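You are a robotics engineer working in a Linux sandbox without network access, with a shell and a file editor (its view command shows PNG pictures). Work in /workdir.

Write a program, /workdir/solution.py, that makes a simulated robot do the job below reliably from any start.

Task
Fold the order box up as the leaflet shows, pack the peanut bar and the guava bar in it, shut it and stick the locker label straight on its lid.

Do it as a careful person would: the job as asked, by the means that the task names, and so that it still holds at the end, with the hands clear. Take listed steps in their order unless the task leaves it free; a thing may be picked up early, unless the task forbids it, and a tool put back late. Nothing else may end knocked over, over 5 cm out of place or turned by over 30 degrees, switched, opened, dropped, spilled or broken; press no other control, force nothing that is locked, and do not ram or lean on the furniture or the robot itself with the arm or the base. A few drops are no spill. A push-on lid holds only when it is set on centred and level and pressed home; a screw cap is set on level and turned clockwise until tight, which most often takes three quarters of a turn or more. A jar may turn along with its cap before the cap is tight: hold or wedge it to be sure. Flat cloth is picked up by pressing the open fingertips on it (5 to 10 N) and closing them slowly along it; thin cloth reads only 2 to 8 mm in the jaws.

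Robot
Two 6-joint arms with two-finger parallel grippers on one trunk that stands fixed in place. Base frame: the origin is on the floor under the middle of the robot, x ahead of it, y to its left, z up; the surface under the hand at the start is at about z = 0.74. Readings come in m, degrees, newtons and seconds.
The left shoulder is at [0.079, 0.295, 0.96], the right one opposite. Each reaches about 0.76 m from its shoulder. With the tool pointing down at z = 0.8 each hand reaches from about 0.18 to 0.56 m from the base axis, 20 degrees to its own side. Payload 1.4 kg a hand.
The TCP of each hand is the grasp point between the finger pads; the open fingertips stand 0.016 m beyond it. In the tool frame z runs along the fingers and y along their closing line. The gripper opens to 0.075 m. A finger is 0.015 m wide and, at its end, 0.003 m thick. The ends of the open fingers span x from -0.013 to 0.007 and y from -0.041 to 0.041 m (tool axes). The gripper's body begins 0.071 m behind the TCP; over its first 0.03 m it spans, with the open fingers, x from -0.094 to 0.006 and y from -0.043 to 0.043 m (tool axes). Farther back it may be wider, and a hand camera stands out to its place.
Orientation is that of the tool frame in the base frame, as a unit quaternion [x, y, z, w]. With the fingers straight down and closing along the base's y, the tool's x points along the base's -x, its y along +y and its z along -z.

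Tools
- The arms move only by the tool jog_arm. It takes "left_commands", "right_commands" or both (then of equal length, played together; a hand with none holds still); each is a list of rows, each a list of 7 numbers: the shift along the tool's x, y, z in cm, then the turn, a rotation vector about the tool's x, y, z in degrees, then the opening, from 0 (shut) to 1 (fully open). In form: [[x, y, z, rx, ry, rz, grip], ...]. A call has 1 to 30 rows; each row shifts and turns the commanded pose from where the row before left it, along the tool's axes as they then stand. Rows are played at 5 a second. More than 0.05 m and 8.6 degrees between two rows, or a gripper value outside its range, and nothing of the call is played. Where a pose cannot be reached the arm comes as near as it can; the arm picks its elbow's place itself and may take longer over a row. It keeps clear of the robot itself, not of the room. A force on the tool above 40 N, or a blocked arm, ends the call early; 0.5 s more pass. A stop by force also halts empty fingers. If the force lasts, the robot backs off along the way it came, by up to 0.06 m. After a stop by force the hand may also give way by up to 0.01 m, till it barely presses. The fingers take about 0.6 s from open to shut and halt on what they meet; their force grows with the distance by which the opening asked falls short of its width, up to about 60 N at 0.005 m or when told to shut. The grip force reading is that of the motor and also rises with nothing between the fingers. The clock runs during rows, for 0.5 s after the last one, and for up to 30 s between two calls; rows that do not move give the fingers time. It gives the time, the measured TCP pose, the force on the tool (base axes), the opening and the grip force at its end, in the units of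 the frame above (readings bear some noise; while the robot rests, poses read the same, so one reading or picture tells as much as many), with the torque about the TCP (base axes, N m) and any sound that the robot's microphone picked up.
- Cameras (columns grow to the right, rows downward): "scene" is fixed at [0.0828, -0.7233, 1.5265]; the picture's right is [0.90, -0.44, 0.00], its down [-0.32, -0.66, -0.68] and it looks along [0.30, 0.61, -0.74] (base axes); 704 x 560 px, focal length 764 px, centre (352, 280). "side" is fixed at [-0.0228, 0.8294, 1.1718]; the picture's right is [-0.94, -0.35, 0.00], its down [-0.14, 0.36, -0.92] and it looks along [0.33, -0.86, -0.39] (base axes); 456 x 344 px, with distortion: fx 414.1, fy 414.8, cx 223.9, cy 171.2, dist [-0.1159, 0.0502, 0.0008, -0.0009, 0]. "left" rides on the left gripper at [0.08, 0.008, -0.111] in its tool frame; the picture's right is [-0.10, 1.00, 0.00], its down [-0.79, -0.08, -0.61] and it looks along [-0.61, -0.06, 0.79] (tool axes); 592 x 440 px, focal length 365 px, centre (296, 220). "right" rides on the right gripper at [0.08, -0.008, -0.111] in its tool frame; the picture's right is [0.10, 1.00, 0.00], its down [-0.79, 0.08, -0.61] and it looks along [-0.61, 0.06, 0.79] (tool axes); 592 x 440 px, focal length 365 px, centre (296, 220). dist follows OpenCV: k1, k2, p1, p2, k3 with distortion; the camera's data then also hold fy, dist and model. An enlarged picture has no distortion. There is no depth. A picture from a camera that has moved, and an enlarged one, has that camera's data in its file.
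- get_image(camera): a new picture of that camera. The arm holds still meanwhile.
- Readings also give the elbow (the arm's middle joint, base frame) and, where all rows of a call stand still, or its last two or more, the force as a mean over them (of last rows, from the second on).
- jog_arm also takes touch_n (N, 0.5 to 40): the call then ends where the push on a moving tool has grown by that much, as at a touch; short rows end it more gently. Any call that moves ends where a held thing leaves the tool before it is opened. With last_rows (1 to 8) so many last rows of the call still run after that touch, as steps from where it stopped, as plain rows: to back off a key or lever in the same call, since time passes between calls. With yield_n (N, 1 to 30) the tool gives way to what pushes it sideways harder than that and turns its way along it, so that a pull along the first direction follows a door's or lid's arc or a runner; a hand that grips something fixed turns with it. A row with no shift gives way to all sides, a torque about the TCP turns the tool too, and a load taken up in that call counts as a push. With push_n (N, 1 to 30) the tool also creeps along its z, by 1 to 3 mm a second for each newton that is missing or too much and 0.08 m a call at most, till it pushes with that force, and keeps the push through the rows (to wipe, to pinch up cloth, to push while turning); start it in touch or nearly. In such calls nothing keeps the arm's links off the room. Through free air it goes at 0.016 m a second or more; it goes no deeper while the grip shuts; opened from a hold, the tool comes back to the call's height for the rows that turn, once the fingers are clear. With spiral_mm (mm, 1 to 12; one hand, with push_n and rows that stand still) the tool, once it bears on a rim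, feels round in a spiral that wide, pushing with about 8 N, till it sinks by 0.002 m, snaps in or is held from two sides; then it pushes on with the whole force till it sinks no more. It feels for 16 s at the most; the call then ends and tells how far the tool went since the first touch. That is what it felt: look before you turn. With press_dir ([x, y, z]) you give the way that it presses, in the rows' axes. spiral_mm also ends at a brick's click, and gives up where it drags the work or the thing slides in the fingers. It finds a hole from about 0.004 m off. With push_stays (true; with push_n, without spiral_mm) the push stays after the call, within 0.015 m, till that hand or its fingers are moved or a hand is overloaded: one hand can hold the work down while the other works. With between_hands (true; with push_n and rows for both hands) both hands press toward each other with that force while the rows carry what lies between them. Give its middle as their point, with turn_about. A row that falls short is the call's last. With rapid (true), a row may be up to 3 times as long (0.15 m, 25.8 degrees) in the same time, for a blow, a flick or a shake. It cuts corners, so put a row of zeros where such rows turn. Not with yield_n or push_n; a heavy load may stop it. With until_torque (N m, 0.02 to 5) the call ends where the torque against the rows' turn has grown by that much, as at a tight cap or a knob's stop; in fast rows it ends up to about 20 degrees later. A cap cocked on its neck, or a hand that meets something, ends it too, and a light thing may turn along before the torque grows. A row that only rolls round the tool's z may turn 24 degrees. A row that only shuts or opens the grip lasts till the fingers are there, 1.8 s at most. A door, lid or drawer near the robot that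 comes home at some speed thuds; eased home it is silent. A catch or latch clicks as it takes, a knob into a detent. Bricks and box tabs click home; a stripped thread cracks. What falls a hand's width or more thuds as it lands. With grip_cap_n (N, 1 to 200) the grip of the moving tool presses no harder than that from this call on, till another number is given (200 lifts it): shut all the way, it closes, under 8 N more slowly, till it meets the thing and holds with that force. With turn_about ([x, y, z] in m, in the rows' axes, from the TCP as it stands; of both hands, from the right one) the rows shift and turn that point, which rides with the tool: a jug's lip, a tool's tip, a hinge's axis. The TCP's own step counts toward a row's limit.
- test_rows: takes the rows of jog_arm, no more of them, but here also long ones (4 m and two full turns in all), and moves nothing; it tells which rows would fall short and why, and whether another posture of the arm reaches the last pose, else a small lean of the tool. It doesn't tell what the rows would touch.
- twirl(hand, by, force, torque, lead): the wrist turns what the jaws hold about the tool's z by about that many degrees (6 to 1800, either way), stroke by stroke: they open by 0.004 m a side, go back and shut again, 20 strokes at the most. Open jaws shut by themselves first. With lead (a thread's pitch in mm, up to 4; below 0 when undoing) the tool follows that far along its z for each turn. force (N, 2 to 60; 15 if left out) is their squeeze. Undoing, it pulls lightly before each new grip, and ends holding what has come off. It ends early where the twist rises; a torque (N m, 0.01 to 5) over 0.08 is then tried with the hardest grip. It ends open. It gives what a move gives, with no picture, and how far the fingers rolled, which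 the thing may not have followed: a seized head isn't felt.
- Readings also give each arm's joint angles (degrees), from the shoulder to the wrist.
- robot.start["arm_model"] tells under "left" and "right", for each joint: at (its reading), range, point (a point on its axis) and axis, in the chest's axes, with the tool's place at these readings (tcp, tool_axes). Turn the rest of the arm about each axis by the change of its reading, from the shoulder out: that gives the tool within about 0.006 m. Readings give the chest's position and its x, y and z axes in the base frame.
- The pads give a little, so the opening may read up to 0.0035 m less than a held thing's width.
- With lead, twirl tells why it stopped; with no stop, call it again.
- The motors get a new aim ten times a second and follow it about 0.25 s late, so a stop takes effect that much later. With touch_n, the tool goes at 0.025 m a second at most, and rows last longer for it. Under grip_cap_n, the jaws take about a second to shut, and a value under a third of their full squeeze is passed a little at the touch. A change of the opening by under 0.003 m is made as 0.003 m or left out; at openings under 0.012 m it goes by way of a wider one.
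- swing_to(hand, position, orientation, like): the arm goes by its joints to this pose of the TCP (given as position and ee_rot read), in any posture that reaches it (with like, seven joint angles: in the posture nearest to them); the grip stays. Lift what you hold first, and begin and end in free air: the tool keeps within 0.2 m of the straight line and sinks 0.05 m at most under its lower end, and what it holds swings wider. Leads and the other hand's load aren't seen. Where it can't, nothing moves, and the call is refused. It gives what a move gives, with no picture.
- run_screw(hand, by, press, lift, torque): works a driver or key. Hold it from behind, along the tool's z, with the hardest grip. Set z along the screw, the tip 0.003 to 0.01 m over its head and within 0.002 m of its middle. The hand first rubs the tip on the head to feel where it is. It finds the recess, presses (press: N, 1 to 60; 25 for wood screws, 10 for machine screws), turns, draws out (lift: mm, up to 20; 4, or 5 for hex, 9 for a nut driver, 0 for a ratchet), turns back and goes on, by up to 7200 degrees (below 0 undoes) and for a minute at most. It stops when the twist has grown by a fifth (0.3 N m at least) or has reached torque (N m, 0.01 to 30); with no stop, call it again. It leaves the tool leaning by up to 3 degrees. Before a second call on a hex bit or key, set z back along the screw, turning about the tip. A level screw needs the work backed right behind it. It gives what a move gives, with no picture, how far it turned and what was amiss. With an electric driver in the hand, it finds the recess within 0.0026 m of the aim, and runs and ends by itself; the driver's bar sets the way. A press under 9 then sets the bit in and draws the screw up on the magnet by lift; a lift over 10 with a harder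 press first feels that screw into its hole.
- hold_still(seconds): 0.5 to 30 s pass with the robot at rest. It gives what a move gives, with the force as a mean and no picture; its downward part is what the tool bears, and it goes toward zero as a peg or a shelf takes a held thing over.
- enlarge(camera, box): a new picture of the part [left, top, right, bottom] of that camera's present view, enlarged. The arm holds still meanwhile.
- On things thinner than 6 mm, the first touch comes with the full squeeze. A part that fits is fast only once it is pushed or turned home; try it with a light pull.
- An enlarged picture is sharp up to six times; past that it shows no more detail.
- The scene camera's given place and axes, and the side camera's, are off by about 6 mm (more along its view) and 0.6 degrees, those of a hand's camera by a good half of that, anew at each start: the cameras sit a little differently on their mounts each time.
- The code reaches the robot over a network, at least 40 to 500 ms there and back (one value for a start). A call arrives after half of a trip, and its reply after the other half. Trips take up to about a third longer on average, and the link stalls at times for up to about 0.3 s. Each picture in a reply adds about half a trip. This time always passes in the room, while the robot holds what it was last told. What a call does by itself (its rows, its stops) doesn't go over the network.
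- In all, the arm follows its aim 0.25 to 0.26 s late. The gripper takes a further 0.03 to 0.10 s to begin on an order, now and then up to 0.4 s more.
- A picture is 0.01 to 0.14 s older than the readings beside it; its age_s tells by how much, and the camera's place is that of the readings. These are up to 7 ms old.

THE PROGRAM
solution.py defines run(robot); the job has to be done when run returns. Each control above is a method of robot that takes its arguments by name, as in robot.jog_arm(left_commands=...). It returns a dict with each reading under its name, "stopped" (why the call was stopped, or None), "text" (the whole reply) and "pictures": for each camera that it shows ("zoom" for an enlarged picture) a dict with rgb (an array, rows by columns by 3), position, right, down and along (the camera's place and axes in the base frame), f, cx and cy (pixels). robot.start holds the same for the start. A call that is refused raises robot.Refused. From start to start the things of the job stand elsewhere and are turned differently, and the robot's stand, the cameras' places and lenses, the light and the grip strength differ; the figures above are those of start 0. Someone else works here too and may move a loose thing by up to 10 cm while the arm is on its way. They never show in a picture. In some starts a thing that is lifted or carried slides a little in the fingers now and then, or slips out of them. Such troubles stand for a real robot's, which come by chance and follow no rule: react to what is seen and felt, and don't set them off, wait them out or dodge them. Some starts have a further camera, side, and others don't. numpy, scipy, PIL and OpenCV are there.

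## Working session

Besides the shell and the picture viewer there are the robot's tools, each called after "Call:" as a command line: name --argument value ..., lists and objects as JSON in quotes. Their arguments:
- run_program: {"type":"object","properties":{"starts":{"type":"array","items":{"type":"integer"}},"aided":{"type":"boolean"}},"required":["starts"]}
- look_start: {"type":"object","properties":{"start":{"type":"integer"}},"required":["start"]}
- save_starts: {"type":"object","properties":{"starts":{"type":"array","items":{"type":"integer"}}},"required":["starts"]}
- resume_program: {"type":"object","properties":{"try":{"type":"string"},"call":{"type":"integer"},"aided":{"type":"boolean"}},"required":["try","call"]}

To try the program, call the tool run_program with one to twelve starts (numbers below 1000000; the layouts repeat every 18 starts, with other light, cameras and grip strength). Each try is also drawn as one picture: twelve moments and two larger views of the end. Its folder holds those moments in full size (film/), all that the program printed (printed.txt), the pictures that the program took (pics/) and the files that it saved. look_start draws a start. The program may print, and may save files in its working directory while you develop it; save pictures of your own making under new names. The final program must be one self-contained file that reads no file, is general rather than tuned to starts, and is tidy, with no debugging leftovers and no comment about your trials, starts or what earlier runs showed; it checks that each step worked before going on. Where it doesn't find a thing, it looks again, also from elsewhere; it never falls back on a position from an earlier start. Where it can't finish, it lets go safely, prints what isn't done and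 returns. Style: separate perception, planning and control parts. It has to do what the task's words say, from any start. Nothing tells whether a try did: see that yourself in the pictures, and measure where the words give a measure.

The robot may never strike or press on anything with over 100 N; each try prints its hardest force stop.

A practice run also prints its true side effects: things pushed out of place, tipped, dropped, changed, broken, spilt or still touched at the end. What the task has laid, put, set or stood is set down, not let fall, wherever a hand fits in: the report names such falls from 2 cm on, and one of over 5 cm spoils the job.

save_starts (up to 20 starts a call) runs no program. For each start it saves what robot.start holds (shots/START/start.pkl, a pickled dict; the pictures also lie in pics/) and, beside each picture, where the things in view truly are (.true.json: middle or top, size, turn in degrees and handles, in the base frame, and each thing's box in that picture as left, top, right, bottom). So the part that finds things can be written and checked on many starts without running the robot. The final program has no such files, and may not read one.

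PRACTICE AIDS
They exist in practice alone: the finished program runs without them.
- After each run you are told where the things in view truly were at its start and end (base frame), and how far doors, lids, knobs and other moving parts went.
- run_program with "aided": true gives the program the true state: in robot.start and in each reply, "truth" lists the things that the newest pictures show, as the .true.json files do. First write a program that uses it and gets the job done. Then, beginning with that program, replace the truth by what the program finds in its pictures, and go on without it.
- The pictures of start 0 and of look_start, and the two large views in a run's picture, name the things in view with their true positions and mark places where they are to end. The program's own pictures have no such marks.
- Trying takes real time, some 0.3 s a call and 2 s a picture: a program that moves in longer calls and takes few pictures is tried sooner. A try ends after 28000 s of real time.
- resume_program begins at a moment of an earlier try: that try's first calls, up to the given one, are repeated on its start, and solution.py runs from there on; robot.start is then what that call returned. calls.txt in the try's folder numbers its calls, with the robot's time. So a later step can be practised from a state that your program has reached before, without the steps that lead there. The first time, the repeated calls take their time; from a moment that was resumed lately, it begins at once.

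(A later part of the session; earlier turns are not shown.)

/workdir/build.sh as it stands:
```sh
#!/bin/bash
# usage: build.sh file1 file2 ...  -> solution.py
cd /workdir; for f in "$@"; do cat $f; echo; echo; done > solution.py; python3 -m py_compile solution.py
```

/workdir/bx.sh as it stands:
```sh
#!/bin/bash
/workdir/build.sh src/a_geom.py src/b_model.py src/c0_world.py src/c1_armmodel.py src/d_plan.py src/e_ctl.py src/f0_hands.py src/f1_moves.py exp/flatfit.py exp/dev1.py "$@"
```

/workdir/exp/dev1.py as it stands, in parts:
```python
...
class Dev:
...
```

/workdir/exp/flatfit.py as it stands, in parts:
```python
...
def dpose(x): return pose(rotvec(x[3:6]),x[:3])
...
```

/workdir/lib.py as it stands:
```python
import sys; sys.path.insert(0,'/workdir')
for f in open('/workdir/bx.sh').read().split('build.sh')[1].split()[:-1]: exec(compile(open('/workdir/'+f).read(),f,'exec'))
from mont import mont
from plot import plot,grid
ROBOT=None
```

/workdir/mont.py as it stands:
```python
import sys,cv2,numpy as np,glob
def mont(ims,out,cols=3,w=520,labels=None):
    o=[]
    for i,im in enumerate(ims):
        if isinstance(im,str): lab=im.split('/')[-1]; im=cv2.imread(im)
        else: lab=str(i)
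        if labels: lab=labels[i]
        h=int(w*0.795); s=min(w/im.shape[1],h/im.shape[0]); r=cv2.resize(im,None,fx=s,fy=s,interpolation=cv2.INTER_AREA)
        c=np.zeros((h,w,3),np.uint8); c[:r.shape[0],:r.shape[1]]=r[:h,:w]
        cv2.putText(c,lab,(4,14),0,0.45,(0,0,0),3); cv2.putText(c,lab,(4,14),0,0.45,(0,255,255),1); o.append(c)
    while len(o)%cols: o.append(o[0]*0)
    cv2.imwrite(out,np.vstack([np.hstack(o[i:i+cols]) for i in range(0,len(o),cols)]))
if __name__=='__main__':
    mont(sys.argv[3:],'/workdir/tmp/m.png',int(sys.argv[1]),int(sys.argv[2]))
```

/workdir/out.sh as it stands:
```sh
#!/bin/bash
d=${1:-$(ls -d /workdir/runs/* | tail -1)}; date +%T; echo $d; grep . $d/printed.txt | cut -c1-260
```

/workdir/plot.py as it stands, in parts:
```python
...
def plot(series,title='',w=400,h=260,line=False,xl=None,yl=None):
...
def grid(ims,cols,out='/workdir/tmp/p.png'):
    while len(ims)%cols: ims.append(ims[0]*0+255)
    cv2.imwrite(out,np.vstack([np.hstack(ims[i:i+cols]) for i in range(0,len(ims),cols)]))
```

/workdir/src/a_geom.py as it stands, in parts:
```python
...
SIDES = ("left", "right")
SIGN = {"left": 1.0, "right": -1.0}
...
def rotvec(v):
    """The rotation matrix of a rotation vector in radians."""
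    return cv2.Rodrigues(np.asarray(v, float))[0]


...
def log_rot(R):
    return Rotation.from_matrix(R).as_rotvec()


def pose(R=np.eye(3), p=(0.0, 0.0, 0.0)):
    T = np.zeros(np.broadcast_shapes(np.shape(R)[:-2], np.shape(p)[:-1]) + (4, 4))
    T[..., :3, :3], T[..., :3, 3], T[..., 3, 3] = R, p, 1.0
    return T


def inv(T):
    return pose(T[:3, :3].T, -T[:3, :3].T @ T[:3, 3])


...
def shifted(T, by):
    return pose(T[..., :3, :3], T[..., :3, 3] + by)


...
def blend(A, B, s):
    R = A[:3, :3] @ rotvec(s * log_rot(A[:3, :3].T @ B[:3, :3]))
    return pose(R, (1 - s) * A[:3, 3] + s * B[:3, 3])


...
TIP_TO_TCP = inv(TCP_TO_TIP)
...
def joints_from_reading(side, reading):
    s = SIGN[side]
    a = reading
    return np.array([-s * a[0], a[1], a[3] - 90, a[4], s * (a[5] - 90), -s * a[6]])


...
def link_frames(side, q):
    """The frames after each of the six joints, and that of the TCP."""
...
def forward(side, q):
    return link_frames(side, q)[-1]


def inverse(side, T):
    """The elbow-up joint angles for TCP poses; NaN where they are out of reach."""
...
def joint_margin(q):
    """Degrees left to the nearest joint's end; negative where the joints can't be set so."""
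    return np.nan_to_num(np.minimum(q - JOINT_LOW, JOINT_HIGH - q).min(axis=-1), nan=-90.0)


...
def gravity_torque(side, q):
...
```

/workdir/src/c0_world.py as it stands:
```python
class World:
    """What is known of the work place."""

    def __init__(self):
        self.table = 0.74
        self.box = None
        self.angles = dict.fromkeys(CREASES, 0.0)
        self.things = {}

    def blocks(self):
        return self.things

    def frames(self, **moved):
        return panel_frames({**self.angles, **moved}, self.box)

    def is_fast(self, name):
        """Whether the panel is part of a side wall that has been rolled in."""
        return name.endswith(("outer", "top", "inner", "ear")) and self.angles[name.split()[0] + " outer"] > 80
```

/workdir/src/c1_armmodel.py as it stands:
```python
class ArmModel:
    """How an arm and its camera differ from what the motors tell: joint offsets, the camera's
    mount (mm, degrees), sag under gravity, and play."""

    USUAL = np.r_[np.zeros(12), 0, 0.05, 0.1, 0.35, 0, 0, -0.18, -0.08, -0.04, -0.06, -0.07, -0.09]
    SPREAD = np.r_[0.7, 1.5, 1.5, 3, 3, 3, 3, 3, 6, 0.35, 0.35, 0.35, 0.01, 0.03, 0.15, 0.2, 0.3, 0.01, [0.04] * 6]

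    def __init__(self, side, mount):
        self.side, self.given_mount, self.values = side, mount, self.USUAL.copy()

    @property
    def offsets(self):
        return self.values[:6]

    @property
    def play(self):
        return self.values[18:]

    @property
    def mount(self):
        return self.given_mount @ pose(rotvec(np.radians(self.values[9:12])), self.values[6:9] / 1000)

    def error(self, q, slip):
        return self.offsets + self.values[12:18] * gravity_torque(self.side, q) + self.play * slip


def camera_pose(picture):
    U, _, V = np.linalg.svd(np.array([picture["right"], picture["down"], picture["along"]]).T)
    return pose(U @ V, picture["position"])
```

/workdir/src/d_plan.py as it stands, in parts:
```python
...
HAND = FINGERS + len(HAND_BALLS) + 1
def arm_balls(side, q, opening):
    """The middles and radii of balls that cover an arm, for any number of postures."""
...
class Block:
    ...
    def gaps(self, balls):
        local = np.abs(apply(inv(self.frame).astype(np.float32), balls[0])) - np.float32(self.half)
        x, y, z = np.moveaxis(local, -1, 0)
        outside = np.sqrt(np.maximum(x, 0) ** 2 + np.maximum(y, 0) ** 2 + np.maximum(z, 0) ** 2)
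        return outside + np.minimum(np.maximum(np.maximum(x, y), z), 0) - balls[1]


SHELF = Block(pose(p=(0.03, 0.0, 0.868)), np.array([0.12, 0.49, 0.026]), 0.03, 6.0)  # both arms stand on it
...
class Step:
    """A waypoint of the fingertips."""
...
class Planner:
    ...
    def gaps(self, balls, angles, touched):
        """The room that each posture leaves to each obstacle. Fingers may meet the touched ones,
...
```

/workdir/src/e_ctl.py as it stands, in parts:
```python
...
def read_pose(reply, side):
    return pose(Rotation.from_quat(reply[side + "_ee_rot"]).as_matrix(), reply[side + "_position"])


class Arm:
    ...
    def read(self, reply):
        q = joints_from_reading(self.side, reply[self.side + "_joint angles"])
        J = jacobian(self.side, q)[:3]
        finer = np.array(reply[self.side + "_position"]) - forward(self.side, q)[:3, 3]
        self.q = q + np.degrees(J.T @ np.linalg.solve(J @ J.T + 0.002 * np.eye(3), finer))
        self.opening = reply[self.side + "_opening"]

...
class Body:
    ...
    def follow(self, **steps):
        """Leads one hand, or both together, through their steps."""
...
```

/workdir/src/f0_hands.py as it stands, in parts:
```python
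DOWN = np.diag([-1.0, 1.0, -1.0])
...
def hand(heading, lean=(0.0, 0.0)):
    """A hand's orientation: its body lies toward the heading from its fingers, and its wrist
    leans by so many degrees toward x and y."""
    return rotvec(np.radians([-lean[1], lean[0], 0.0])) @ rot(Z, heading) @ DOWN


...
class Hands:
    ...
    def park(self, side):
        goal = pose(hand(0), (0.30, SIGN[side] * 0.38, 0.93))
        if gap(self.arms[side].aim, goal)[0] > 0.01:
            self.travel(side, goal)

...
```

```bash
cd /workdir && ./out.sh
```

```text
05:47:51
/workdir/runs/017_start4
# wing left (170, -1, -10) cost 0.42 | hold (160, -70, 1.5) [-0.34  0.  ] | cpu 0.6
40 79s wing3 box 366,65,-6.1 | l 165,116,4 e-5,1,2 w[-0. -6.8 -1. ] o29.9
41 82s wing7 box 366,65,-6.1 | l 161,78,35 e-8,0,-17 w[-0.3 0.1 0.7] o29.2
42 85s wing10 box 366,65,-6.1 | l 163,118,7 e-6,3,-4 w[ 0.4 -0.5 0.9] o29.2
43 88s wing14 box 366,65,-6.1 | l 167,39,27 e-2,1,-5 w[-0. 0.1 1.2] o29.2
44 92s wing17 box 366,65,-6.1 | l 170,99,72 e1,-1,-2 w[-0.2 0.3 0.5] o29.2
# back left -10 cost 1.00 | hold (-20, -125, 1.5) [-0. -0.] | cpu 0.6
49 108s back4 box 366,65,-6.1 | l 170,83,11 e-6,-2,-11 w[-0.3 0.7 3.2]
51 111s back6 box 366,65,-6.1 | l 117,86,90 e-8,2,-9 w[ 1.1 -0.3 0.5]
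52 113s back7 box 366,65,-6.1 | l 95,86,109 e-3,1,-5 w[-0.8 0.2 1.1]
53 114s back8 box 366,65,-6.1 | l 82,87,114 e-2,1,-4 w[-1.1 0.4 1. ]
54 115s back9 box 366,65,-6.1 | l 68,87,114 e-1,1,-3 w[-1.3 0.5 1.4]
55 116s back10 box 366,65,-6.1 | l 52,87,108 e-2,2,-5 w[-1.8 0.7 2. ]
56 118s back11 box 366,65,-6.1 | l 39,87,100 e-3,2,-5 w[-0.6 0.2 0.8]
57 119s back12 box 366,65,-6.1 | l 27,88,86 e-5,3,-8 w[-2.3 0.6 2.8]
59 120s back13 box 366,65,-6.1 | l 19,88,72 e-5,3,-8 w[-1.1 0.1 1.9]
60 122s back14 box 366,65,-6.1 | l 46,83,110 e3,-4,5 w[-1.3 0.6 -0.2]
61 124s back15 box 366,65,-6.1 | l 87,83,118 e3,-3,2 w[-2.9 1.1 1.3]
67 126s back17 box 366,65,-6.1 | l 53,92,139 e1,-1,1 w[-2.5 1. 1.3] o49.9
CHECKPOINT back 017_start4 67
```

```bash
cd /workdir && cat > exp/e11.py <<'EOF'
def main(robot):
    global D
    d=D=Dev(robot); H=d.hands; rg=np.random.default_rng(1); b=d.body
    for k in SIDES: H.park(k)
    def ok(k,T):
        q=inverse(k,T@TIP_TO_TCP)
        if joint_margin(q)<5: return False
        m,r=arm_balls(k,q,.075); return (SIGN[k]*m[:,1]-r).min()>.02 and SHELF.gaps((m,r)).min()>.03 and (m[:,2]-r).min()>.85 and (m[:,0]+r).max()<.64
    for i in range(170):
        big=i%3==0; tg={}
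        for k in SIDES:
            while 1:
                A=d.arms[k].aim; sc=1 if big else rg.choice([.03,.1,.25])
                T=pose(hand(rg.uniform(-100,100),rg.normal(size=2)*18),(rg.uniform(.25,.6),SIGN[k]*rg.uniform(.05,.35),rg.uniform(.85,.9))) if big else pose(rotvec(rg.normal(size=3)*.2*sc*rg.integers(2))@A[:3,:3],A[:3,3]+rg.normal(size=3)*.08*sc)
                if all(ok(k,blend(A,T,s)) for s in np.linspace(.15,1,7)): break
            tg[k]=[Step(T,.075,pace=.03 if big else rg.choice([.003,.008]))]
        b.follow(**tg)
        if i%10==0: b.follow(**{k:v*4 for k,v in tg.items()})
EOF
./bx.sh exp/e11.py
```

```text
(no output)
```

Call:
run_program --starts '[11,12,15]' --aided true

```text
start 11: the program ran to its end; ended at 232 s after 89 calls; force stops 0; side effects: none; picture: runs/018_start11/film.png
truly, at the start (base frame, m): order box middle [0.448, 0.087, 0.741], turned -124.0 degrees; peanut bar middle [0.548, 0.399, 0.748], turned 54.0 degrees; order box inside top [0.452, 0.085, 0.743], turned -124.0 degrees; guava bar middle [0.569, 0.546, 0.748], turned -37.0 degrees; locker label middle [0.376, -0.263, 0.815], turned -78.0 degrees; order box right inner wall middle [0.344, -0.068, 0.741], turned to 0.0 degrees (shut 90.0, open 0.0); order box right wall top middle [0.362, -0.041, 0.741], turned to 0.0 degrees (shut 90.0, open 0.0); order box right front ear middle [0.314, 0.039, 0.741], turned to -0.0 degrees (shut 90.0, open 0.0); order box right outer wall middle [0.38, -0.014, 0.741], turned to -0.0 degrees (shut 90.0, open 0.0); order box right back ear middle [0.454, -0.055, 0.741], turned to 0.0 degrees (shut 90.0, open 0.0); order box front wall middle [0.377, 0.135, 0.741], turned to 0.0 degrees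 (shut 90.0, open 0.0); label feeder middle [0.435, -0.251, 0.777], turned -78.0 degrees; order box right lid wing middle [0.532, -0.093, 0.741], turned to 0.0 degrees (shut 90.0, open 0.0); order box back wall middle [0.519, 0.04, 0.741], turned to -0.0 degrees (shut 90.0, open 0.0); order box lid middle [0.589, -0.007, 0.741], turned to -0.0 degrees (shut 90.0, open 0.0); order box left front ear middle [0.442, 0.23, 0.741], turned to -0.0 degrees (shut 90.0, open 0.0)
truly, at the end (base frame, m): order box middle [0.448, 0.087, 0.741], turned -124.0 degrees; peanut bar middle [0.548, 0.399, 0.748], turned 54.0 degrees; order box inside top [0.452, 0.085, 0.743], turned -124.0 degrees; guava bar middle [0.569, 0.546, 0.748], turned -37.0 degrees; locker label middle [0.376, -0.263, 0.815], turned -78.0 degrees; order box front wall middle [0.377, 0.135, 0.741], turned to 0.0 degrees (shut 90.0, open 0.0); label feeder middle [0.435, -0.251, 0.777], turned -78.0 degrees; order box left front ear middle [0.442, 0.23, 0.741], turned to -0.0 degrees (shut 90.0, open 0.0); order box right front ear middle [0.314, 0.039, 0.741], turned to -0.0 degrees (shut 90.0, open 0.0); order box right inner wall middle [0.344, -0.068, 0.741], turned to 0.0 degrees (shut 90.0, open 0.0); order box right wall top middle [0.362, -0.041, 0.741], turned to 0.0 degrees (shut 90.0, open 0.0); order box left outer wall middle [0.516, 0.189, 0.741], turned to -0.0 degrees (shut 90.0, open 0.0); order box left wall top middle [0.534, 0.216, 0.741], turned to 0.0 degrees (shut 90.0, open 0.0); order box right outer wall middle [0.38, -0.014, 0.741], turned to -0.0 degrees (shut 90.0, open 0.0); order box left inner wall middle [0.552, 0.243, 0.741], turned to 0.0 degrees (shut 90.0, open 0.0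); order box right back ear middle [0.454, -0.055, 0.741], turned to 0.0 degrees (shut 90.0, open 0.0)
truly, parts that move: order box right inner wall turns from 90 (shut) to 0 (open) degrees: 0 at the start, 0 to 0 on the way, 0 at the end; order box right wall top turns from 90 (shut) to 0 (open) degrees: 0 at the start, 0 to 0 on the way, 0 at the end; order box right front ear turns from 90 (shut) to 0 (open) degrees: -0 at the start, -0 to -0 on the way, -0 at the end; order box right outer wall turns from 90 (shut) to 0 (open) degrees: -0 at the start, -0 to -0 on the way, -0 at the end; order box right back ear turns from 90 (shut) to 0 (open) degrees: 0 at the start, 0 to 0 on the way, 0 at the end; order box front wall turns from 90 (shut) to 0 (open) degrees: 0 at the start, 0 to 0 on the way, 0 at the end; order box right lid wing turns from 90 (shut) to 0 (open) degrees: 0 at the start, 0 to 0 on the way, 0 at the end; order box back wall turns from 90 (shut) to 0 (open) degrees: -0 at the start, -0 to -0 on the way, -0 at the end

start 12: the program ran to its end; ended at 211 s after 89 calls; force stops 0; side effects: none; picture: runs/018_start12/film.png
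truly, at the start (base frame, m): order box middle [0.401, 0.138, 0.741], turned -79.0 degrees; peanut bar middle [0.453, 0.428, 0.748], turned 72.0 degrees; order box inside top [0.405, 0.139, 0.743], turned -79.0 degrees; guava bar middle [0.572, 0.396, 0.748], turned 25.0 degrees; locker label middle [0.559, -0.233, 0.815], turned -71.0 degrees; order box left inner wall middle [0.364, 0.321, 0.741], turned to 0.0 degrees (shut 90.0, open 0.0); order box left wall top middle [0.371, 0.29, 0.741], turned to 0.0 degrees (shut 90.0, open 0.0); order box right front ear middle [0.341, 0.009, 0.741], turned to -0.0 degrees (shut 90.0, open 0.0); order box left front ear middle [0.296, 0.234, 0.741], turned to -0.0 degrees (shut 90.0, open 0.0); order box left outer wall middle [0.377, 0.258, 0.741], turned to -0.0 degrees (shut 90.0, open 0.0); order box front wall middle [0.318, 0.121, 0.741], turned to 0.0 degrees (shut 90.0, open 0.0); order box right outer wall middle [0.425, 0.018, 0.741], turned to -0.0 degrees (shut 90.0, open 0.0); order box left back ear middle [0.461, 0.267, 0.741], turned to 0.0 degrees (shut 90.0, open 0.0); order box right wall top middle [0.432, -0.014, 0.741], turned to 0.0 degrees (shut 90.0, open 0.0); order box right inner wall middle [0.438, -0.045, 0.741], turned to 0.0 degrees (shut 90.0, open 0.0); order box right back ear middle [0.506, 0.042, 0.741], turned to 0.0 degrees (shut 90.0, open 0.0)
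truly, at the end (base frame, m): order box middle [0.401, 0.138, 0.741], turned -79.0 degrees; peanut bar middle [0.453, 0.428, 0.748], turned 72.0 degrees; order box inside top [0.405, 0.139, 0.743], turned -79.0 degrees; guava bar middle [0.572, 0.396, 0.748], turned 25.0 degrees; locker label middle [0.559, -0.233, 0.815], turned -71.0 degrees; order box left front ear middle [0.296, 0.234, 0.741], turned to -0.0 degrees (shut 90.0, open 0.0); order box left outer wall middle [0.377, 0.258, 0.741], turned to -0.0 degrees (shut 90.0, open 0.0); order box left wall top middle [0.371, 0.29, 0.741], turned to 0.0 degrees (shut 90.0, open 0.0); order box front wall middle [0.318, 0.121, 0.741], turned to 0.0 degrees (shut 90.0, open 0.0); order box left inner wall middle [0.364, 0.321, 0.741], turned to 0.0 degrees (shut 90.0, open 0.0); order box left back ear middle [0.461, 0.267, 0.741], turned to 0.0 degrees (shut 90.0, open 0.0); order box back wall middle [0.485, 0.155, 0.741], turned to -0.0 degrees (shut 90.0, open 0.0); order box right front ear middle [0.341, 0.009, 0.741], turned to -0.0 degrees (shut 90.0, open 0.0); order box right outer wall middle [0.425, 0.018, 0.741], turned to -0.0 degrees (shut 90.0, open 0.0); order box left lid wing middle [0.548, 0.273, 0.741], turned to 0.0 degrees (shut 90.0, open 0.0); order box right inner wall middle [0.438, -0.045, 0.741], turned to 0.0 degrees (shut 90.0, open 0.0)
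truly, parts that move: order box left inner wall turns from 90 (shut) to 0 (open) degrees: 0 at the start, 0 to 0 on the way, 0 at the end; order box left wall top turns from 90 (shut) to 0 (open) degrees: 0 at the start, 0 to 0 on the way, 0 at the end; order box right front ear turns from 90 (shut) to 0 (open) degrees: -0 at the start, -0 to -0 on the way, -0 at the end; order box left front ear turns from 90 (shut) to 0 (open) degrees: -0 at the start, -0 to -0 on the way, -0 at the end; order box left outer wall turns from 90 (shut) to 0 (open) degrees: -0 at the start, -0 to -0 on the way, -0 at the end; order box front wall turns from 90 (shut) to 0 (open) degrees: 0 at the start, 0 to 0 on the way, 0 at the end; order box right outer wall turns from 90 (shut) to 0 (open) degrees: -0 at the start, -0 to -0 on the way, -0 at the end; order box left back ear turns from 90 (shut) to 0 (open) degrees: 0 at the start, 0 to 0 on the way, 0 at the end

start 15: the program ran to its end; ended at 193 s after 89 calls; force stops 0; side effects: none; picture: runs/018_start15/film.png
truly, at the start (base frame, m): order box middle [0.449, 0.084, 0.741], turned -97.0 degrees; peanut bar middle [0.443, 0.366, 0.748], turned -177.0 degrees; order box inside top [0.453, 0.084, 0.743], turned -97.0 degrees; guava bar middle [0.641, 0.304, 0.748], turned 1.0 degrees; locker label middle [0.603, -0.264, 0.815], turned -92.0 degrees; order box right front ear middle [0.351, -0.019, 0.741], turned to -0.0 degrees (shut 90.0, open 0.0); order box left front ear middle [0.38, 0.209, 0.741], turned to -0.0 degrees (shut 90.0, open 0.0); order box right wall top middle [0.43, -0.069, 0.741], turned to 0.0 degrees (shut 90.0, open 0.0); order box right outer wall middle [0.434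, -0.037, 0.741], turned to -0.0 degrees (shut 90.0, open 0.0); order box front wall middle [0.365, 0.095, 0.741], turned to 0.0 degrees (shut 90.0, open 0.0); order box right inner wall middle [0.426, -0.101, 0.741], turned to 0.0 degrees (shut 90.0, open 0.0); order box left wall top middle [0.469, 0.238, 0.741], turned to 0.0 degrees (shut 90.0, open 0.0); order box left outer wall middle [0.465, 0.206, 0.741], turned to -0.0 degrees (shut 90.0, open 0.0); order box left inner wall middle [0.473, 0.269, 0.741], turned to 0.0 degrees (shut 90.0, open 0.0); order box right back ear middle [0.518, -0.04, 0.741], turned to 0.0 degrees (shut 90.0, open 0.0); order box left back ear middle [0.547, 0.188, 0.741], turned to 0.0 degrees (shut 90.0, open 0.0)
truly, at the end (base frame, m): order box middle [0.449, 0.084, 0.741], turned -97.0 degrees; peanut bar middle [0.443, 0.366, 0.748], turned -177.0 degrees; order box inside top [0.453, 0.084, 0.743], turned -97.0 degrees; guava bar middle [0.641, 0.304, 0.748], turned 1.0 degrees; locker label middle [0.603, -0.264, 0.815], turned -92.0 degrees; order box left front ear middle [0.38, 0.209, 0.741], turned to -0.0 degrees (shut 90.0, open 0.0); order box front wall middle [0.365, 0.095, 0.741], turned to 0.0 degrees (shut 90.0, open 0.0); order box left outer wall middle [0.465, 0.206, 0.741], turned to -0.0 degrees (shut 90.0, open 0.0); order box left wall top middle [0.469, 0.238, 0.741], turned to 0.0 degrees (shut 90.0, open 0.0); order box left inner wall middle [0.473, 0.269, 0.741], turned to 0.0 degrees (shut 90.0, open 0.0); order box right inner wall middle [0.426, -0.101, 0.741], turned to 0.0 degrees (shut 90.0, open 0.0); order box right front ear middle [0.351, -0.019, 0.741], turned to -0.0 degrees (shut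 90.0, open 0.0); order box right wall top middle [0.43, -0.069, 0.741], turned to 0.0 degrees (shut 90.0, open 0.0); order box left back ear middle [0.547, 0.188, 0.741], turned to 0.0 degrees (shut 90.0, open 0.0); order box right outer wall middle [0.434, -0.037, 0.741], turned to -0.0 degrees (shut 90.0, open 0.0); order box back wall middle [0.534, 0.073, 0.741], turned to -0.0 degrees (shut 90.0, open 0.0)
truly, parts that move: order box right front ear turns from 90 (shut) to 0 (open) degrees: -0 at the start, -0 to -0 on the way, -0 at the end; order box left front ear turns from 90 (shut) to 0 (open) degrees: -0 at the start, -0 to -0 on the way, -0 at the end; order box right wall top turns from 90 (shut) to 0 (open) degrees: 0 at the start, 0 to 0 on the way, 0 at the end; order box right outer wall turns from 90 (shut) to 0 (open) degrees: -0 at the start, -0 to -0 on the way, -0 at the end; order box front wall turns from 90 (shut) to 0 (open) degrees: 0 at the start, 0 to 0 on the way, 0 at the end; order box right inner wall turns from 90 (shut) to 0 (open) degrees: 0 at the start, 0 to 0 on the way, 0 at the end; order box left wall top turns from 90 (shut) to 0 (open) degrees: 0 at the start, 0 to 0 on the way, 0 at the end; order box left outer wall turns from 90 (shut) to 0 (open) degrees: -0 at the start, -0 to -0 on the way, -0 at the end
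```

```bash
cd /workdir && ./out.sh; cat plot.py | head -30
```

```text
05:51:01
/workdir/runs/018_start15
  >> 87 right hand out of reach, approached as far as the arm can: row 4 (row 4: the arm would meet the robot's body; short by 0.004 m and 0.0 degrees)
EXC Failure('a move ended early: out of reach') [('main', 1048), ('follow', 642), ('_play', 663)]
import numpy as np,cv2
COL=[(200,0,0),(0,0,220),(0,150,0),(200,0,200),(0,160,200),(160,160,0),(90,90,90),(0,0,0)]
def plot(series,title='',w=400,h=260,line=False,xl=None,yl=None):
    im=np.full((h,w,3),255,np.uint8)
    xs=np.concatenate([np.asarray(s[0],float) for s in series]); ys=np.concatenate([np.asarray(s[1],float) for s in series])
    x0,x1=xl or (xs.min(),xs.max()+1e-9); y0,y1=yl or (ys.min(),ys.max()+1e-9)
    f=lambda x,y:(int(35+(x-x0)/(x1-x0)*(w-45)),int(h-20-(y-y0)/(y1-y0)*(h-40)))
    def ticks(a,b):
        s=10**np.floor(np.log10((b-a)/2)); s*= 1 if (b-a)/s<8 else 2 if (b-a)/s<15 else 5
        return np.arange(np.ceil(a/s),np.floor(b/s)+1)*s
    for t in ticks(x0,x1): cv2.line(im,f(t,y0),f(t,y1),(220,220,220)); cv2.putText(im,'%g'%t,(f(t,y0)[0]-8,h-6),0,.33,(0,0,0))
    for t in ticks(y0,y1): cv2.line(im,f(x0,t),f(x1,t),(220,220,220)); cv2.putText(im,'%g'%t,(2,f(x0,t)[1]+3),0,.33,(0,0,0))
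    for i,(x,y) in enumerate(series):
        P=[f(a,b) for a,b in zip(x,y)]
        for p in P: cv2.circle(im,p,2,COL[i%8],-1)
        if line: cv2.polylines(im,[np.array(P)],False,COL[i%8])
    cv2.putText(im,title,(40,13),0,.45,(0,0,0)); return im
def grid(ims,cols,out='/workdir/tmp/p.png'):
    while len(ims)%cols: ims.append(ims[0]*0+255)
    cv2.imwrite(out,np.vstack([np.hstack(ims[i:i+cols]) for i in range(0,len(ims),cols)]))
```

```bash
cd /workdir && cat > tmp/fr.py <<'EOF'
exec(open('/workdir/lib.py').read())
S=[]
for s in (11,12,15):
    L=pickle.load(open(f'/workdir/runs/018_start{s}/log.pkl','rb'))['res']
    if s==11: print(L[-1][2],forward('right',L[-1][2])[:3],L[-3][2])
    for k in SIDES:
        R=[r for r in L if r[1]==k][:-1]; qa,q,sl,qc=[np.array([r[i] for r in R]) for i in (2,3,4,5)]
        g=np.array([gravity_torque(k,x) for x in q]); S.append(dict(qa=qa,q=q,sl=sl,qc=qc,g=g,dq=np.diff(q,axis=0,prepend=q[:1])))
ims=[]
for j in range(6):
    ims.append(plot([((d['g'][:,j] if j else d['q'][:,1])[m],(d['qc']-d['q'])[m,j]) for d in S for m in [(abs(d['dq'][:,j])>1)&(abs(d['sl'][:,j])==1)]],f'lag vs grav j{j}',500,330))
grid(ims,3)
EOF
python3 tmp/fr.py
```

```text
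[  3.5708 -25.9015  57.904   40.6253  -0.2158  24.4319] [[-0.8925  0.3383  0.2982  0.2363]
 [ 0.3587  0.9333  0.0148 -0.2714]
 [-0.2733  0.1202 -0.9544  0.8772]] [ -3.8045 -19.9505  50.274   42.3615   1.8762  17.3584]
```

View /workdir/tmp/p.png

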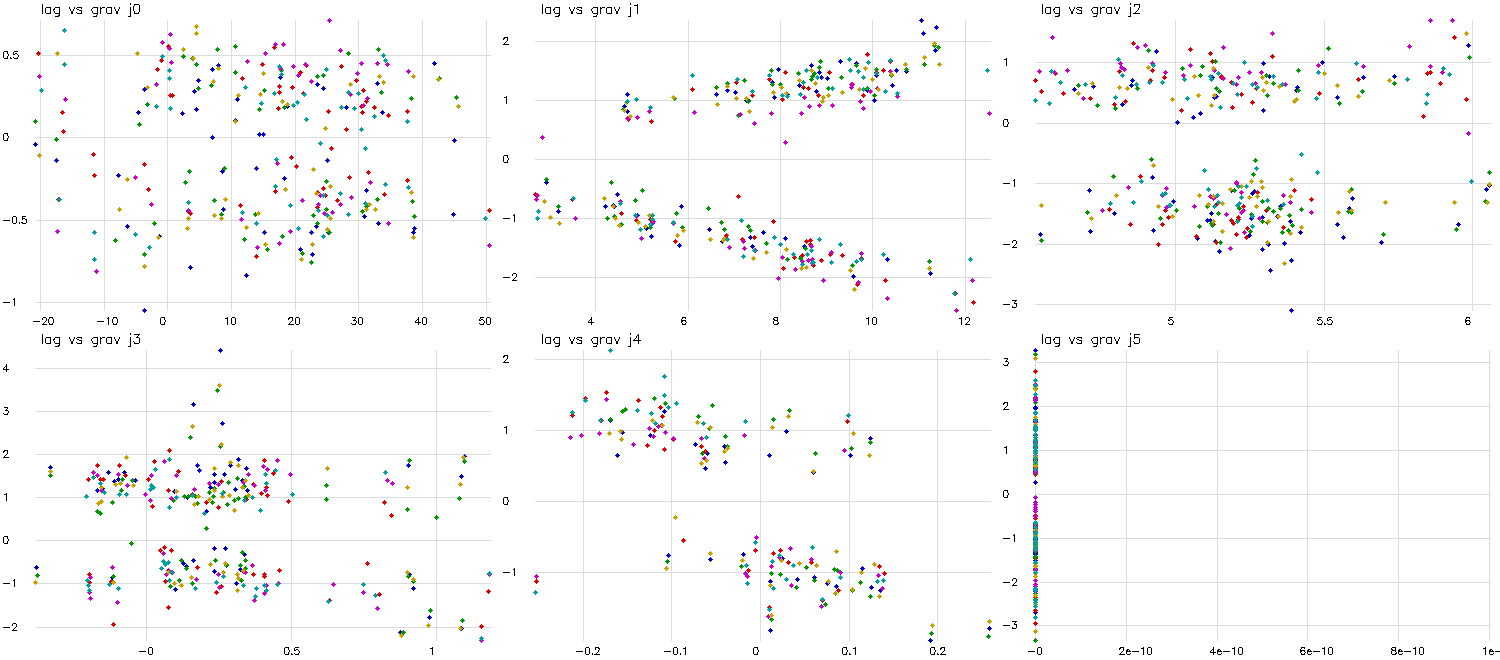

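```bash
cd /workdir && cat >> tmp/fr.py <<'EOF'
for d,(s,k) in zip(S,product((11,12,15),SIDES)):
    t=np.array([float(l.split()[1]) for l in open(f'/workdir/runs/018_start{s}/calls.txt') if l[0].isdigit()])
    L=pickle.load(open(f'/workdir/runs/018_start{s}/log.pkl','rb'))['res']; n=np.array([r[0] for r in L if r[1]==k][:-1]); dt=np.diff(t,prepend=0); dt=dt[n-1]; d['v']=d['dq']/np.maximum(dt-dt.min()+.2,.2)[:,None]
ims=[]
for j in range(6):
    A=[];y=[];Q=[];idn=[]
    for i,d in enumerate(S):
        m=(abs(d['dq'][:,j])>.7)&(abs(d['sl'][:,j])==1); sl=d['sl'][m,j]; g=d['g'][m,j]; one=np.eye(6)[i]*np.ones((m.sum(),1))
        A.append(np.c_[one*sl[:,None],one,sl*abs(g),g,d['v'][m,j]/10,d['q'][m,j]/50]); y.append((d['qc']-d['q'])[m,j]); Q.append(d['q'][m]); idn+= [i]*m.sum(); d['m%d'%j]=np.flatnonzero(m)
    A=np.vstack(A);y=np.concatenate(y);Q=np.vstack(Q);idn=np.array(idn); x=np.linalg.lstsq(A,y,rcond=None)[0]; r=y-A@x
    print(j,'band',np.round(x[:6],2),'bias',np.round(x[6:12],2),'|g|,g,v,q',np.round(x[12:],3),'rms %.2f'%r.std())
    ims.append(plot([(Q[idn==i,j],r[idn==i]) for i in range(6)],f'res vs q j{j}',400,250))
    ims.append(plot([(S[i]['m%d'%j],r[idn==i]) for i in range(6)],f'res vs n j{j}',400,250,line=True))
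grid(ims,4)
d=S[0]
for i in range(1,len(d['q'])):
    if abs(d['qa'][i]-d['qa'][i-1]).max()<1e-6: print(np.round(d['qc'][i-1]-d['q'][i-1],2),np.round(d['qc'][i]-d['q'][i],2),np.round(d['v'][i-1]))
EOF
python3 tmp/fr.py | tail -n +4
```

```text
0 band [0.39 0.33 0.43 0.5  0.43 0.39] bias [-0.14 -0.   -0.08 -0.02 -0.08 -0.06] |g|,g,v,q [ 0.     0.    -0.066 -0.007] rms 0.16
1 band [0.3  0.26 0.26 0.16 0.32 0.28] bias [0.35 0.29 0.39 0.08 0.23 0.32] |g|,g,v,q [ 0.136 -0.071 -0.02   0.307] rms 0.21
2 band [1.12 1.06 1.07 1.11 1.   0.93] bias [-1.31 -1.14 -1.13 -0.92 -1.13 -1.05] |g|,g,v,q [-0.002  0.153  0.056 -0.066] rms 0.32
3 band [0.92 0.88 0.71 0.96 0.91 0.88] bias [0.44 0.26 0.25 0.26 0.25 0.17] |g|,g,v,q [ 0.234 -0.101  0.479 -0.042] rms 0.38
4 band [0.68 0.72 0.85 0.68 0.69 0.88] bias [-0.17 -0.02 -0.05 -0.11 -0.09  0.09] |g|,g,v,q [1.418 5.493 0.324 2.458] rms 0.21
5 band [0.74 0.7  0.75 0.51 0.73 0.78] bias [-0.19 -0.08 -0.15  0.16 -0.14 -0.03] |g|,g,v,q [ 0.    -0.     0.495 -0.004] rms 0.28
[-0.78 -1.31  0.56 -0.84 -1.09 -2.7 ] [-0.82 -1.19  0.59 -0.62 -0.92 -1.11] [ -3.  -1.   8.  -2.  -2. -32.]
[-0.55 -1.93 -1.02  0.91  0.75  0.71] [-0.55 -1.95 -0.99  0.74  0.75  0.71] [-1. -1. -2.  1.  1.  0.]
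[-0.82 -1.42  0.62 -0.51  0.42 -1.36] [-0.82 -1.42  0.62 -0.51  0.42 -1.36] [-0. -0.  0. -0. -0. -0.]
[ 0.15  0.81 -1.54  1.39 -1.13 -1.04] [ 0.12  0.76 -1.55  1.23 -0.68 -0.93] [17. -1. -1.  3. -7. -2.]
[-0.71  1.26 -1.61  1.01 -0.93 -1.07] [-0.7   1.24 -1.57  0.95 -0.93 -0.97] [-2.  3. -3.  1. -0. -2.]
[-0.46  1.84 -1.99  1.53  0.66  0.68] [-0.44  1.82 -1.99  1.45  0.53  0.68] [-0.  1. -1.  1.  0.  0.]
[-0.23 -0.79  0.43  1.68  0.65 -3.12] [-0.25 -0.57  0.02  1.26  0.14 -0.92] [ -7. -14.  19.  -9.   8. -42.]
[-0.55 -1.66  0.72 -0.72  0.43 -1.07] [-0.51 -1.27  0.42 -0.42  0.41 -0.77] [-2. -4.  4.  5. -5. 11.]
```

View /workdir/tmp/p.png

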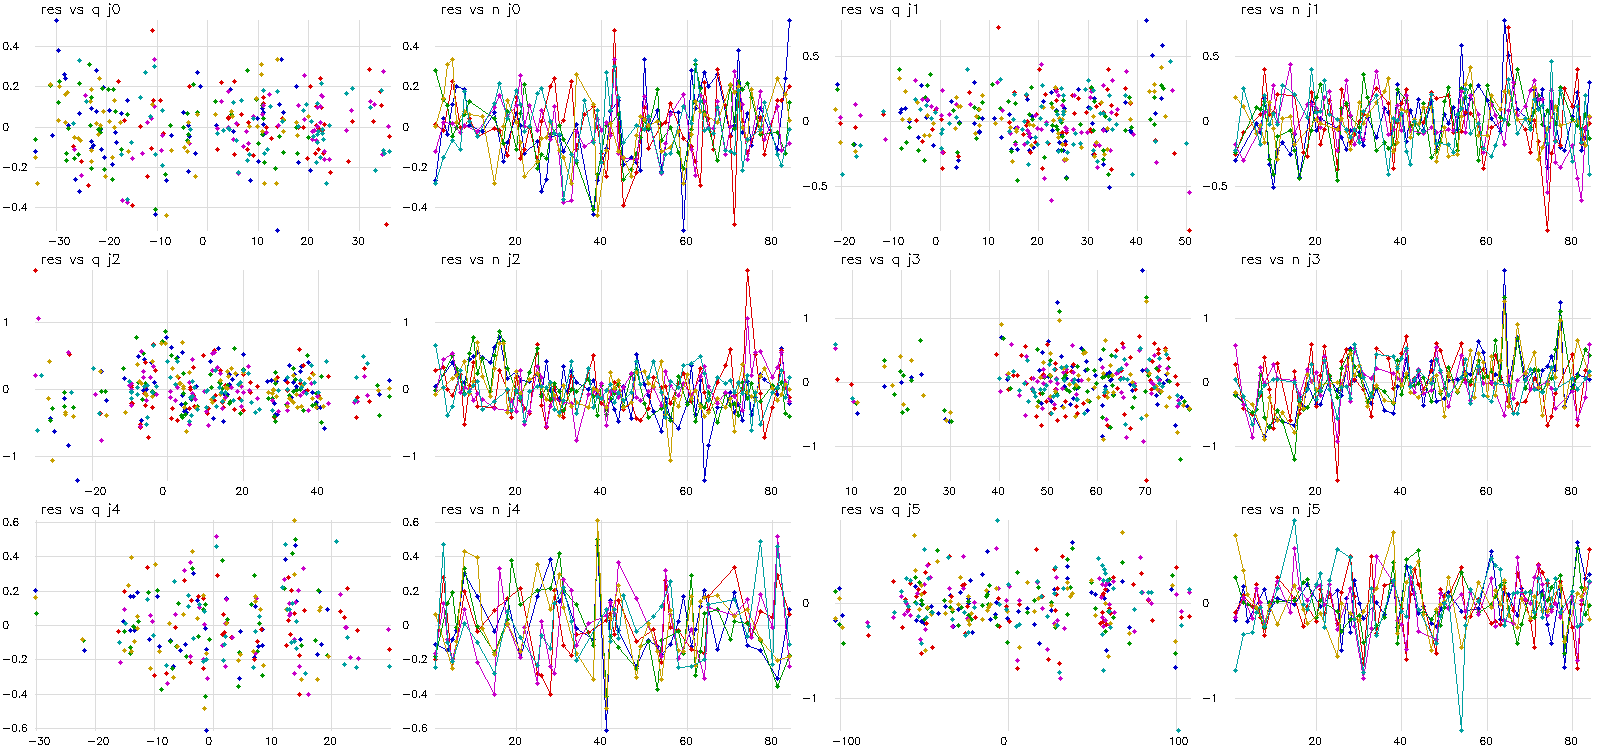

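```bash
cd /workdir && cat > tmp/fr2.py <<'EOF'
import io,contextlib
with contextlib.redirect_stdout(io.StringIO()): exec(open('/workdir/tmp/fr.py').read())
K=list(product((11,12,15),SIDES)); T0=[read_pose(pickle.load(open(f'/workdir/shots/{s}/start.pkl','rb')),k) for s,k in K]
def res(x,use=1):
    o=[[] for j in range(6)]; c=x[:36].reshape(6,6)
    for i,(d,(s,k)) in enumerate(zip(S,K)):
        e=x[36+12*i:48+12*i]; n=np.linspace(0,1,len(d['q']))
        C=forward(k,d['qc']); Pv=pose(p=T0[i][:3,3]); C=Pv@dpose(np.r_[e[:3]/1e3,np.radians(e[3:6])]*(use>0))@inv(Pv)@C; C=shifted(C,n[:,None]*e[6:9]/1e3*(use>1))
        lag=inverse(k,C)-d['q']; r=lag-(d['sl']*(c[0]+c[1]*abs(d['g']))+c[2]+c[3]*d['g']+c[4]*d['v']/10)
        for j in range(6): o[j].append(r[d['m%d'%j],j])
    return [np.concatenate(a) for a in o]
for use in (0,1,2):
    r=least_squares(lambda x:np.r_[np.concatenate(res(x,use))/.2,x/5],np.zeros(36+72),loss='soft_l1',max_nfev=15)
    print(use,np.round([1.48*np.median(abs(a)) for a in res(r.x,use)],2))
    if use:
        print(np.round(r.x[:30].reshape(5,6),2))
        for i in range(6): print(np.round(r.x[36+12*i:45+12*i],2),np.round(np.degrees(log_rot(DOWN@T0[i][:3,:3].T)),2))
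    if use==1:
        R=res(r.x,1); ims=[]
        for j in range(6):
            Q=[d['q'][d['m%d'%j],j] for d in S]; Rs=np.split(R[j],np.cumsum([len(q) for q in Q])[:-1]); f=np.arange(2,400,.5)
            ims.append(plot([(f,sum(abs(np.exp(1j*np.radians(np.outer(f,q)))@r_)**2/len(q) for q,r_ in zip(Q,Rs)))],f'spec j{j}',500,250,line=True))
        grid(ims,3)
EOF
python3 tmp/fr2.py
```

```text
0 [0.17 0.21 0.32 0.35 0.25 0.29]
1 [0.17 0.2  0.26 0.32 0.23 0.24]
[[ 0.43  0.27  0.32  0.85  0.82  0.68]
 [-0.    0.14  0.14  0.27  0.49  0.  ]
 [-0.09  0.07 -0.28  0.22 -0.03 -0.01]
 [-0.   -0.03 -0.01 -0.09 -0.34  0.  ]
 [-0.08 -0.02  0.06  0.46  0.41  0.52]]
[ 0.12  0.66 -0.02  0.12  0.03 -0.1  -0.    0.   -0.  ] [-0.69  0.34 -0.92]
[ 0.13 -0.05 -0.15 -0.    0.06 -0.11 -0.    0.    0.  ] [ 0.46  0.57 -1.15]
[-0.01  0.29  0.22  0.07  0.01 -0.22  0.   -0.    0.  ] [-0.92 -0.11  1.38]
[ 0.22 -0.21 -0.1   0.06  0.08  0.1   0.    0.   -0.  ] [-0.46 -0.46 -1.03]
[-0.04  0.21 -0.2   0.16  0.09 -0.16 -0.   -0.    0.  ] [0.8  0.34 0.57]
[-0.13 -0.26  0.   -0.1   0.03 -0.    0.    0.    0.  ] [-1.03 -0.46 -1.15]
2 [0.16 0.2  0.25 0.3  0.22 0.24]
[[ 0.43  0.27  0.3   0.85  0.82  0.69]
 [-0.    0.14  0.14  0.27  0.47  0.  ]
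 [-0.09  0.07 -0.26  0.2  -0.02 -0.02]
 [-0.   -0.03 -0.01 -0.08 -0.33  0.  ]
 [-0.08 -0.02  0.06  0.46  0.4   0.52]]
[ 0.13  0.57  0.01  0.11  0.04 -0.07 -0.43  0.21 -0.36] [-0.69  0.34 -0.92]
[ 0.09 -0.06 -0.15  0.01  0.05 -0.13  0.22  0.02 -0.05] [ 0.46  0.57 -1.15]
[ 0.06  0.25  0.22  0.08  0.03 -0.21 -0.34  0.14 -0.21] [-0.92 -0.11  1.38]
[ 0.18 -0.18 -0.12  0.08  0.06  0.08  0.27 -0.08  0.08] [-0.46 -0.46 -1.03]
[-0.01  0.18 -0.15  0.16  0.09 -0.16 -0.21  0.08 -0.32] [0.8  0.34 0.57]
[-0.13 -0.21 -0.02 -0.09  0.02 -0.01 -0.02 -0.15 -0.04] [-1.03 -0.46 -1.15]
```

View /workdir/tmp/p.png

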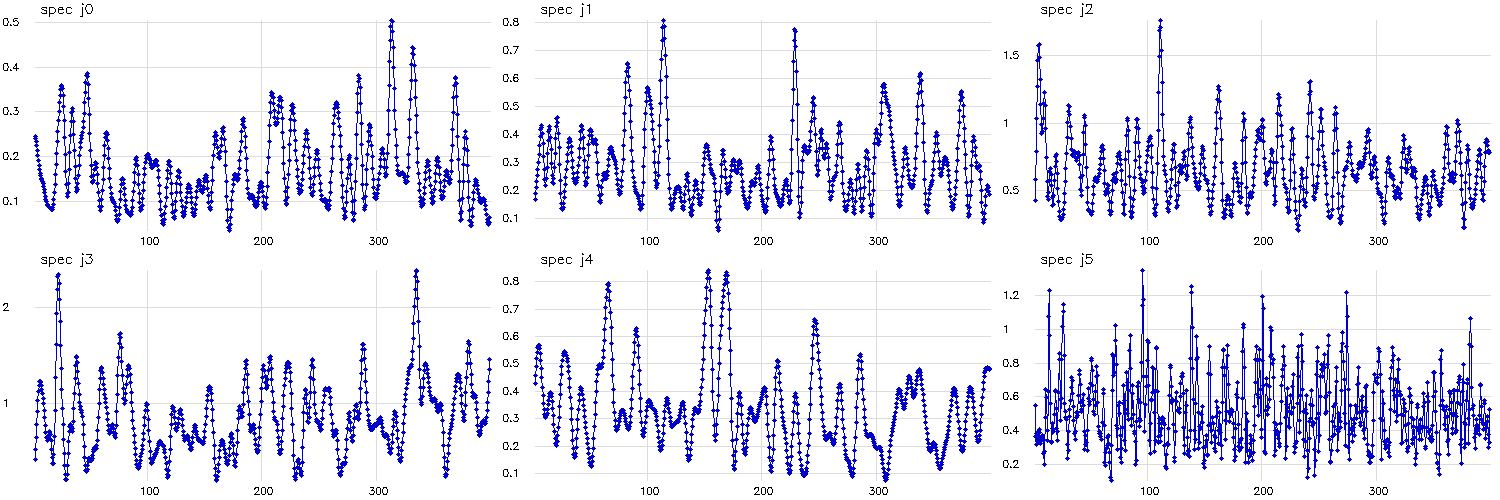

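```bash
cd /workdir && cat >> tmp/fr2.py <<'EOF'
R=res(r.x,2)
for j in range(6):
    Q=[d['q'][d['m%d'%j],j] for d in S]; SL=[d['sl'][d['m%d'%j],j] for d in S]; Rs=np.split(np.clip(R[j],-.6,.6),np.cumsum([len(q) for q in Q])[:-1]); o=[]
    for same in (1,-1):
      for lo,hi in ((0.001,.5),(.5,1),(1,2),(2,3),(3,5),(5,8),(8,12),(12,20)):
        v=np.concatenate([np.outer(r_,r_)[(abs(q[:,None]-q)>lo)&(abs(q[:,None]-q)<hi)&(np.outer(s,s)==same)] for q,r_,s in zip(Q,Rs,SL)]); o.append(v.mean()/np.concatenate(Rs).var())
    print('corr',j,np.round(o[:8],1),np.round(o[8:],1))
EOF
python3 tmp/fr2.py | grep corr; python3 - <<'EOF'
exec(open('/workdir/lib.py').read())
L=pickle.load(open('/workdir/runs/018_start11/log.pkl','rb'))['res']; q=L[-1][5]
m,r=arm_balls('right',q,.075); print(np.round(m[HAND-1],3),SHELF.gaps((m,r)).min(), np.round(link_frames('right',q)[1][:3,3],3))
EOF
```

```text
corr 0 [ 0.1  0.1  0.2  0.  -0.   0.1  0.   0.1] [-0.2 -0.1 -0.1 -0.1 -0.1 -0.1  0.  -0.1]
corr 1 [ 0.1  0.1  0.  -0.   0.1  0.  -0.   0.1] [ 0.1 -0.  -0.1 -0.2  0.  -0.  -0.  -0.1]
corr 2 [ 0.2  0.1 -0.   0.1  0.1  0.   0.1  0. ] [-0.1 -0.1 -0.  -0.1 -0.   0.   0.  -0. ]
corr 3 [-0.2  0.   0.2  0.1  0.1  0.  -0.   0. ] [-0.1 -0.  -0.1 -0.1 -0.  -0.   0.  -0.1]
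corr 4 [0.1 0.1 0.1 0.2 0.1 0.1 0.1 0.1] [ 0.2  0.1 -0.2 -0.4 -0.1 -0.1 -0.1 -0.1]
corr 5 [ 0.3 -0.1  0.2 -0.   0.1 -0.1 -0.   0.1] [ 0.  -0.1 -0.1 -0.2 -0.2 -0.1 -0.2 -0. ]
[ 0.117 -0.248  0.965] 0.05168678052723408 [ 0.08  -0.299  0.96 ]
```

```bash
cd /workdir && python3 - <<'EOF'
exec(open('/workdir/lib.py').read())
import glob
for f in sorted(glob.glob('runs/00[4-7]*/log.pkl')):
    L=pickle.load(open(f,'rb'))['log']; E=[];E2=[]
    for e in L:
        if e['tag']!='move': continue
        for k in SIDES:
            T=read_pose(e['r'],k); q=joints_from_reading(k,e['r'][k+'_joint angles']); D=inv(forward(k,q))@T; E.append(np.r_[D[:3,3]*1e3,np.degrees(log_rot(D[:3,:3]))]); E2.append(inverse(k,T)-q)
    print(f,len(E),np.round(np.mean(E,0),2),np.round(np.std(E,0),2),np.round(np.std(E2,0),2))
EOF
```

```text
runs/004_start17/log.pkl 92 [ 0.06 -0.03 -0.02  0.    0.01  0.01] [0.19 0.19 0.17 0.05 0.06 0.06] [0.04 0.05 0.06 0.06 0.05 0.05]
runs/004_start4/log.pkl 92 [-0.14  0.03 -0.   -0.01 -0.01 -0.  ] [0.26 0.17 0.17 0.05 0.05 0.04] [0.03 0.07 0.09 0.07 0.05 0.04]
runs/004_start5/log.pkl 92 [ 0.03  0.03  0.13 -0.    0.01  0.05] [0.22 0.17 0.22 0.04 0.08 0.09] [0.04 0.06 0.08 0.07 0.05 0.08]
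runs/005_start17/log.pkl 164 [-0.03  0.03 -0.02 -0.01 -0.   -0.01] [0.29 0.28 0.21 0.06 0.07 0.06] [0.03 0.06 0.11 0.11 0.07 0.05]
runs/005_start5/log.pkl 164 [ 0.   -0.02  0.02  0.01 -0.    0.  ] [0.29 0.28 0.23 0.06 0.07 0.06] [0.04 0.06 0.1  0.1  0.06 0.05]Traceback (most recent call last):
  File "<stdin>", line 4, in <module>
TypeError: list indices must be integers or slices, not str
```

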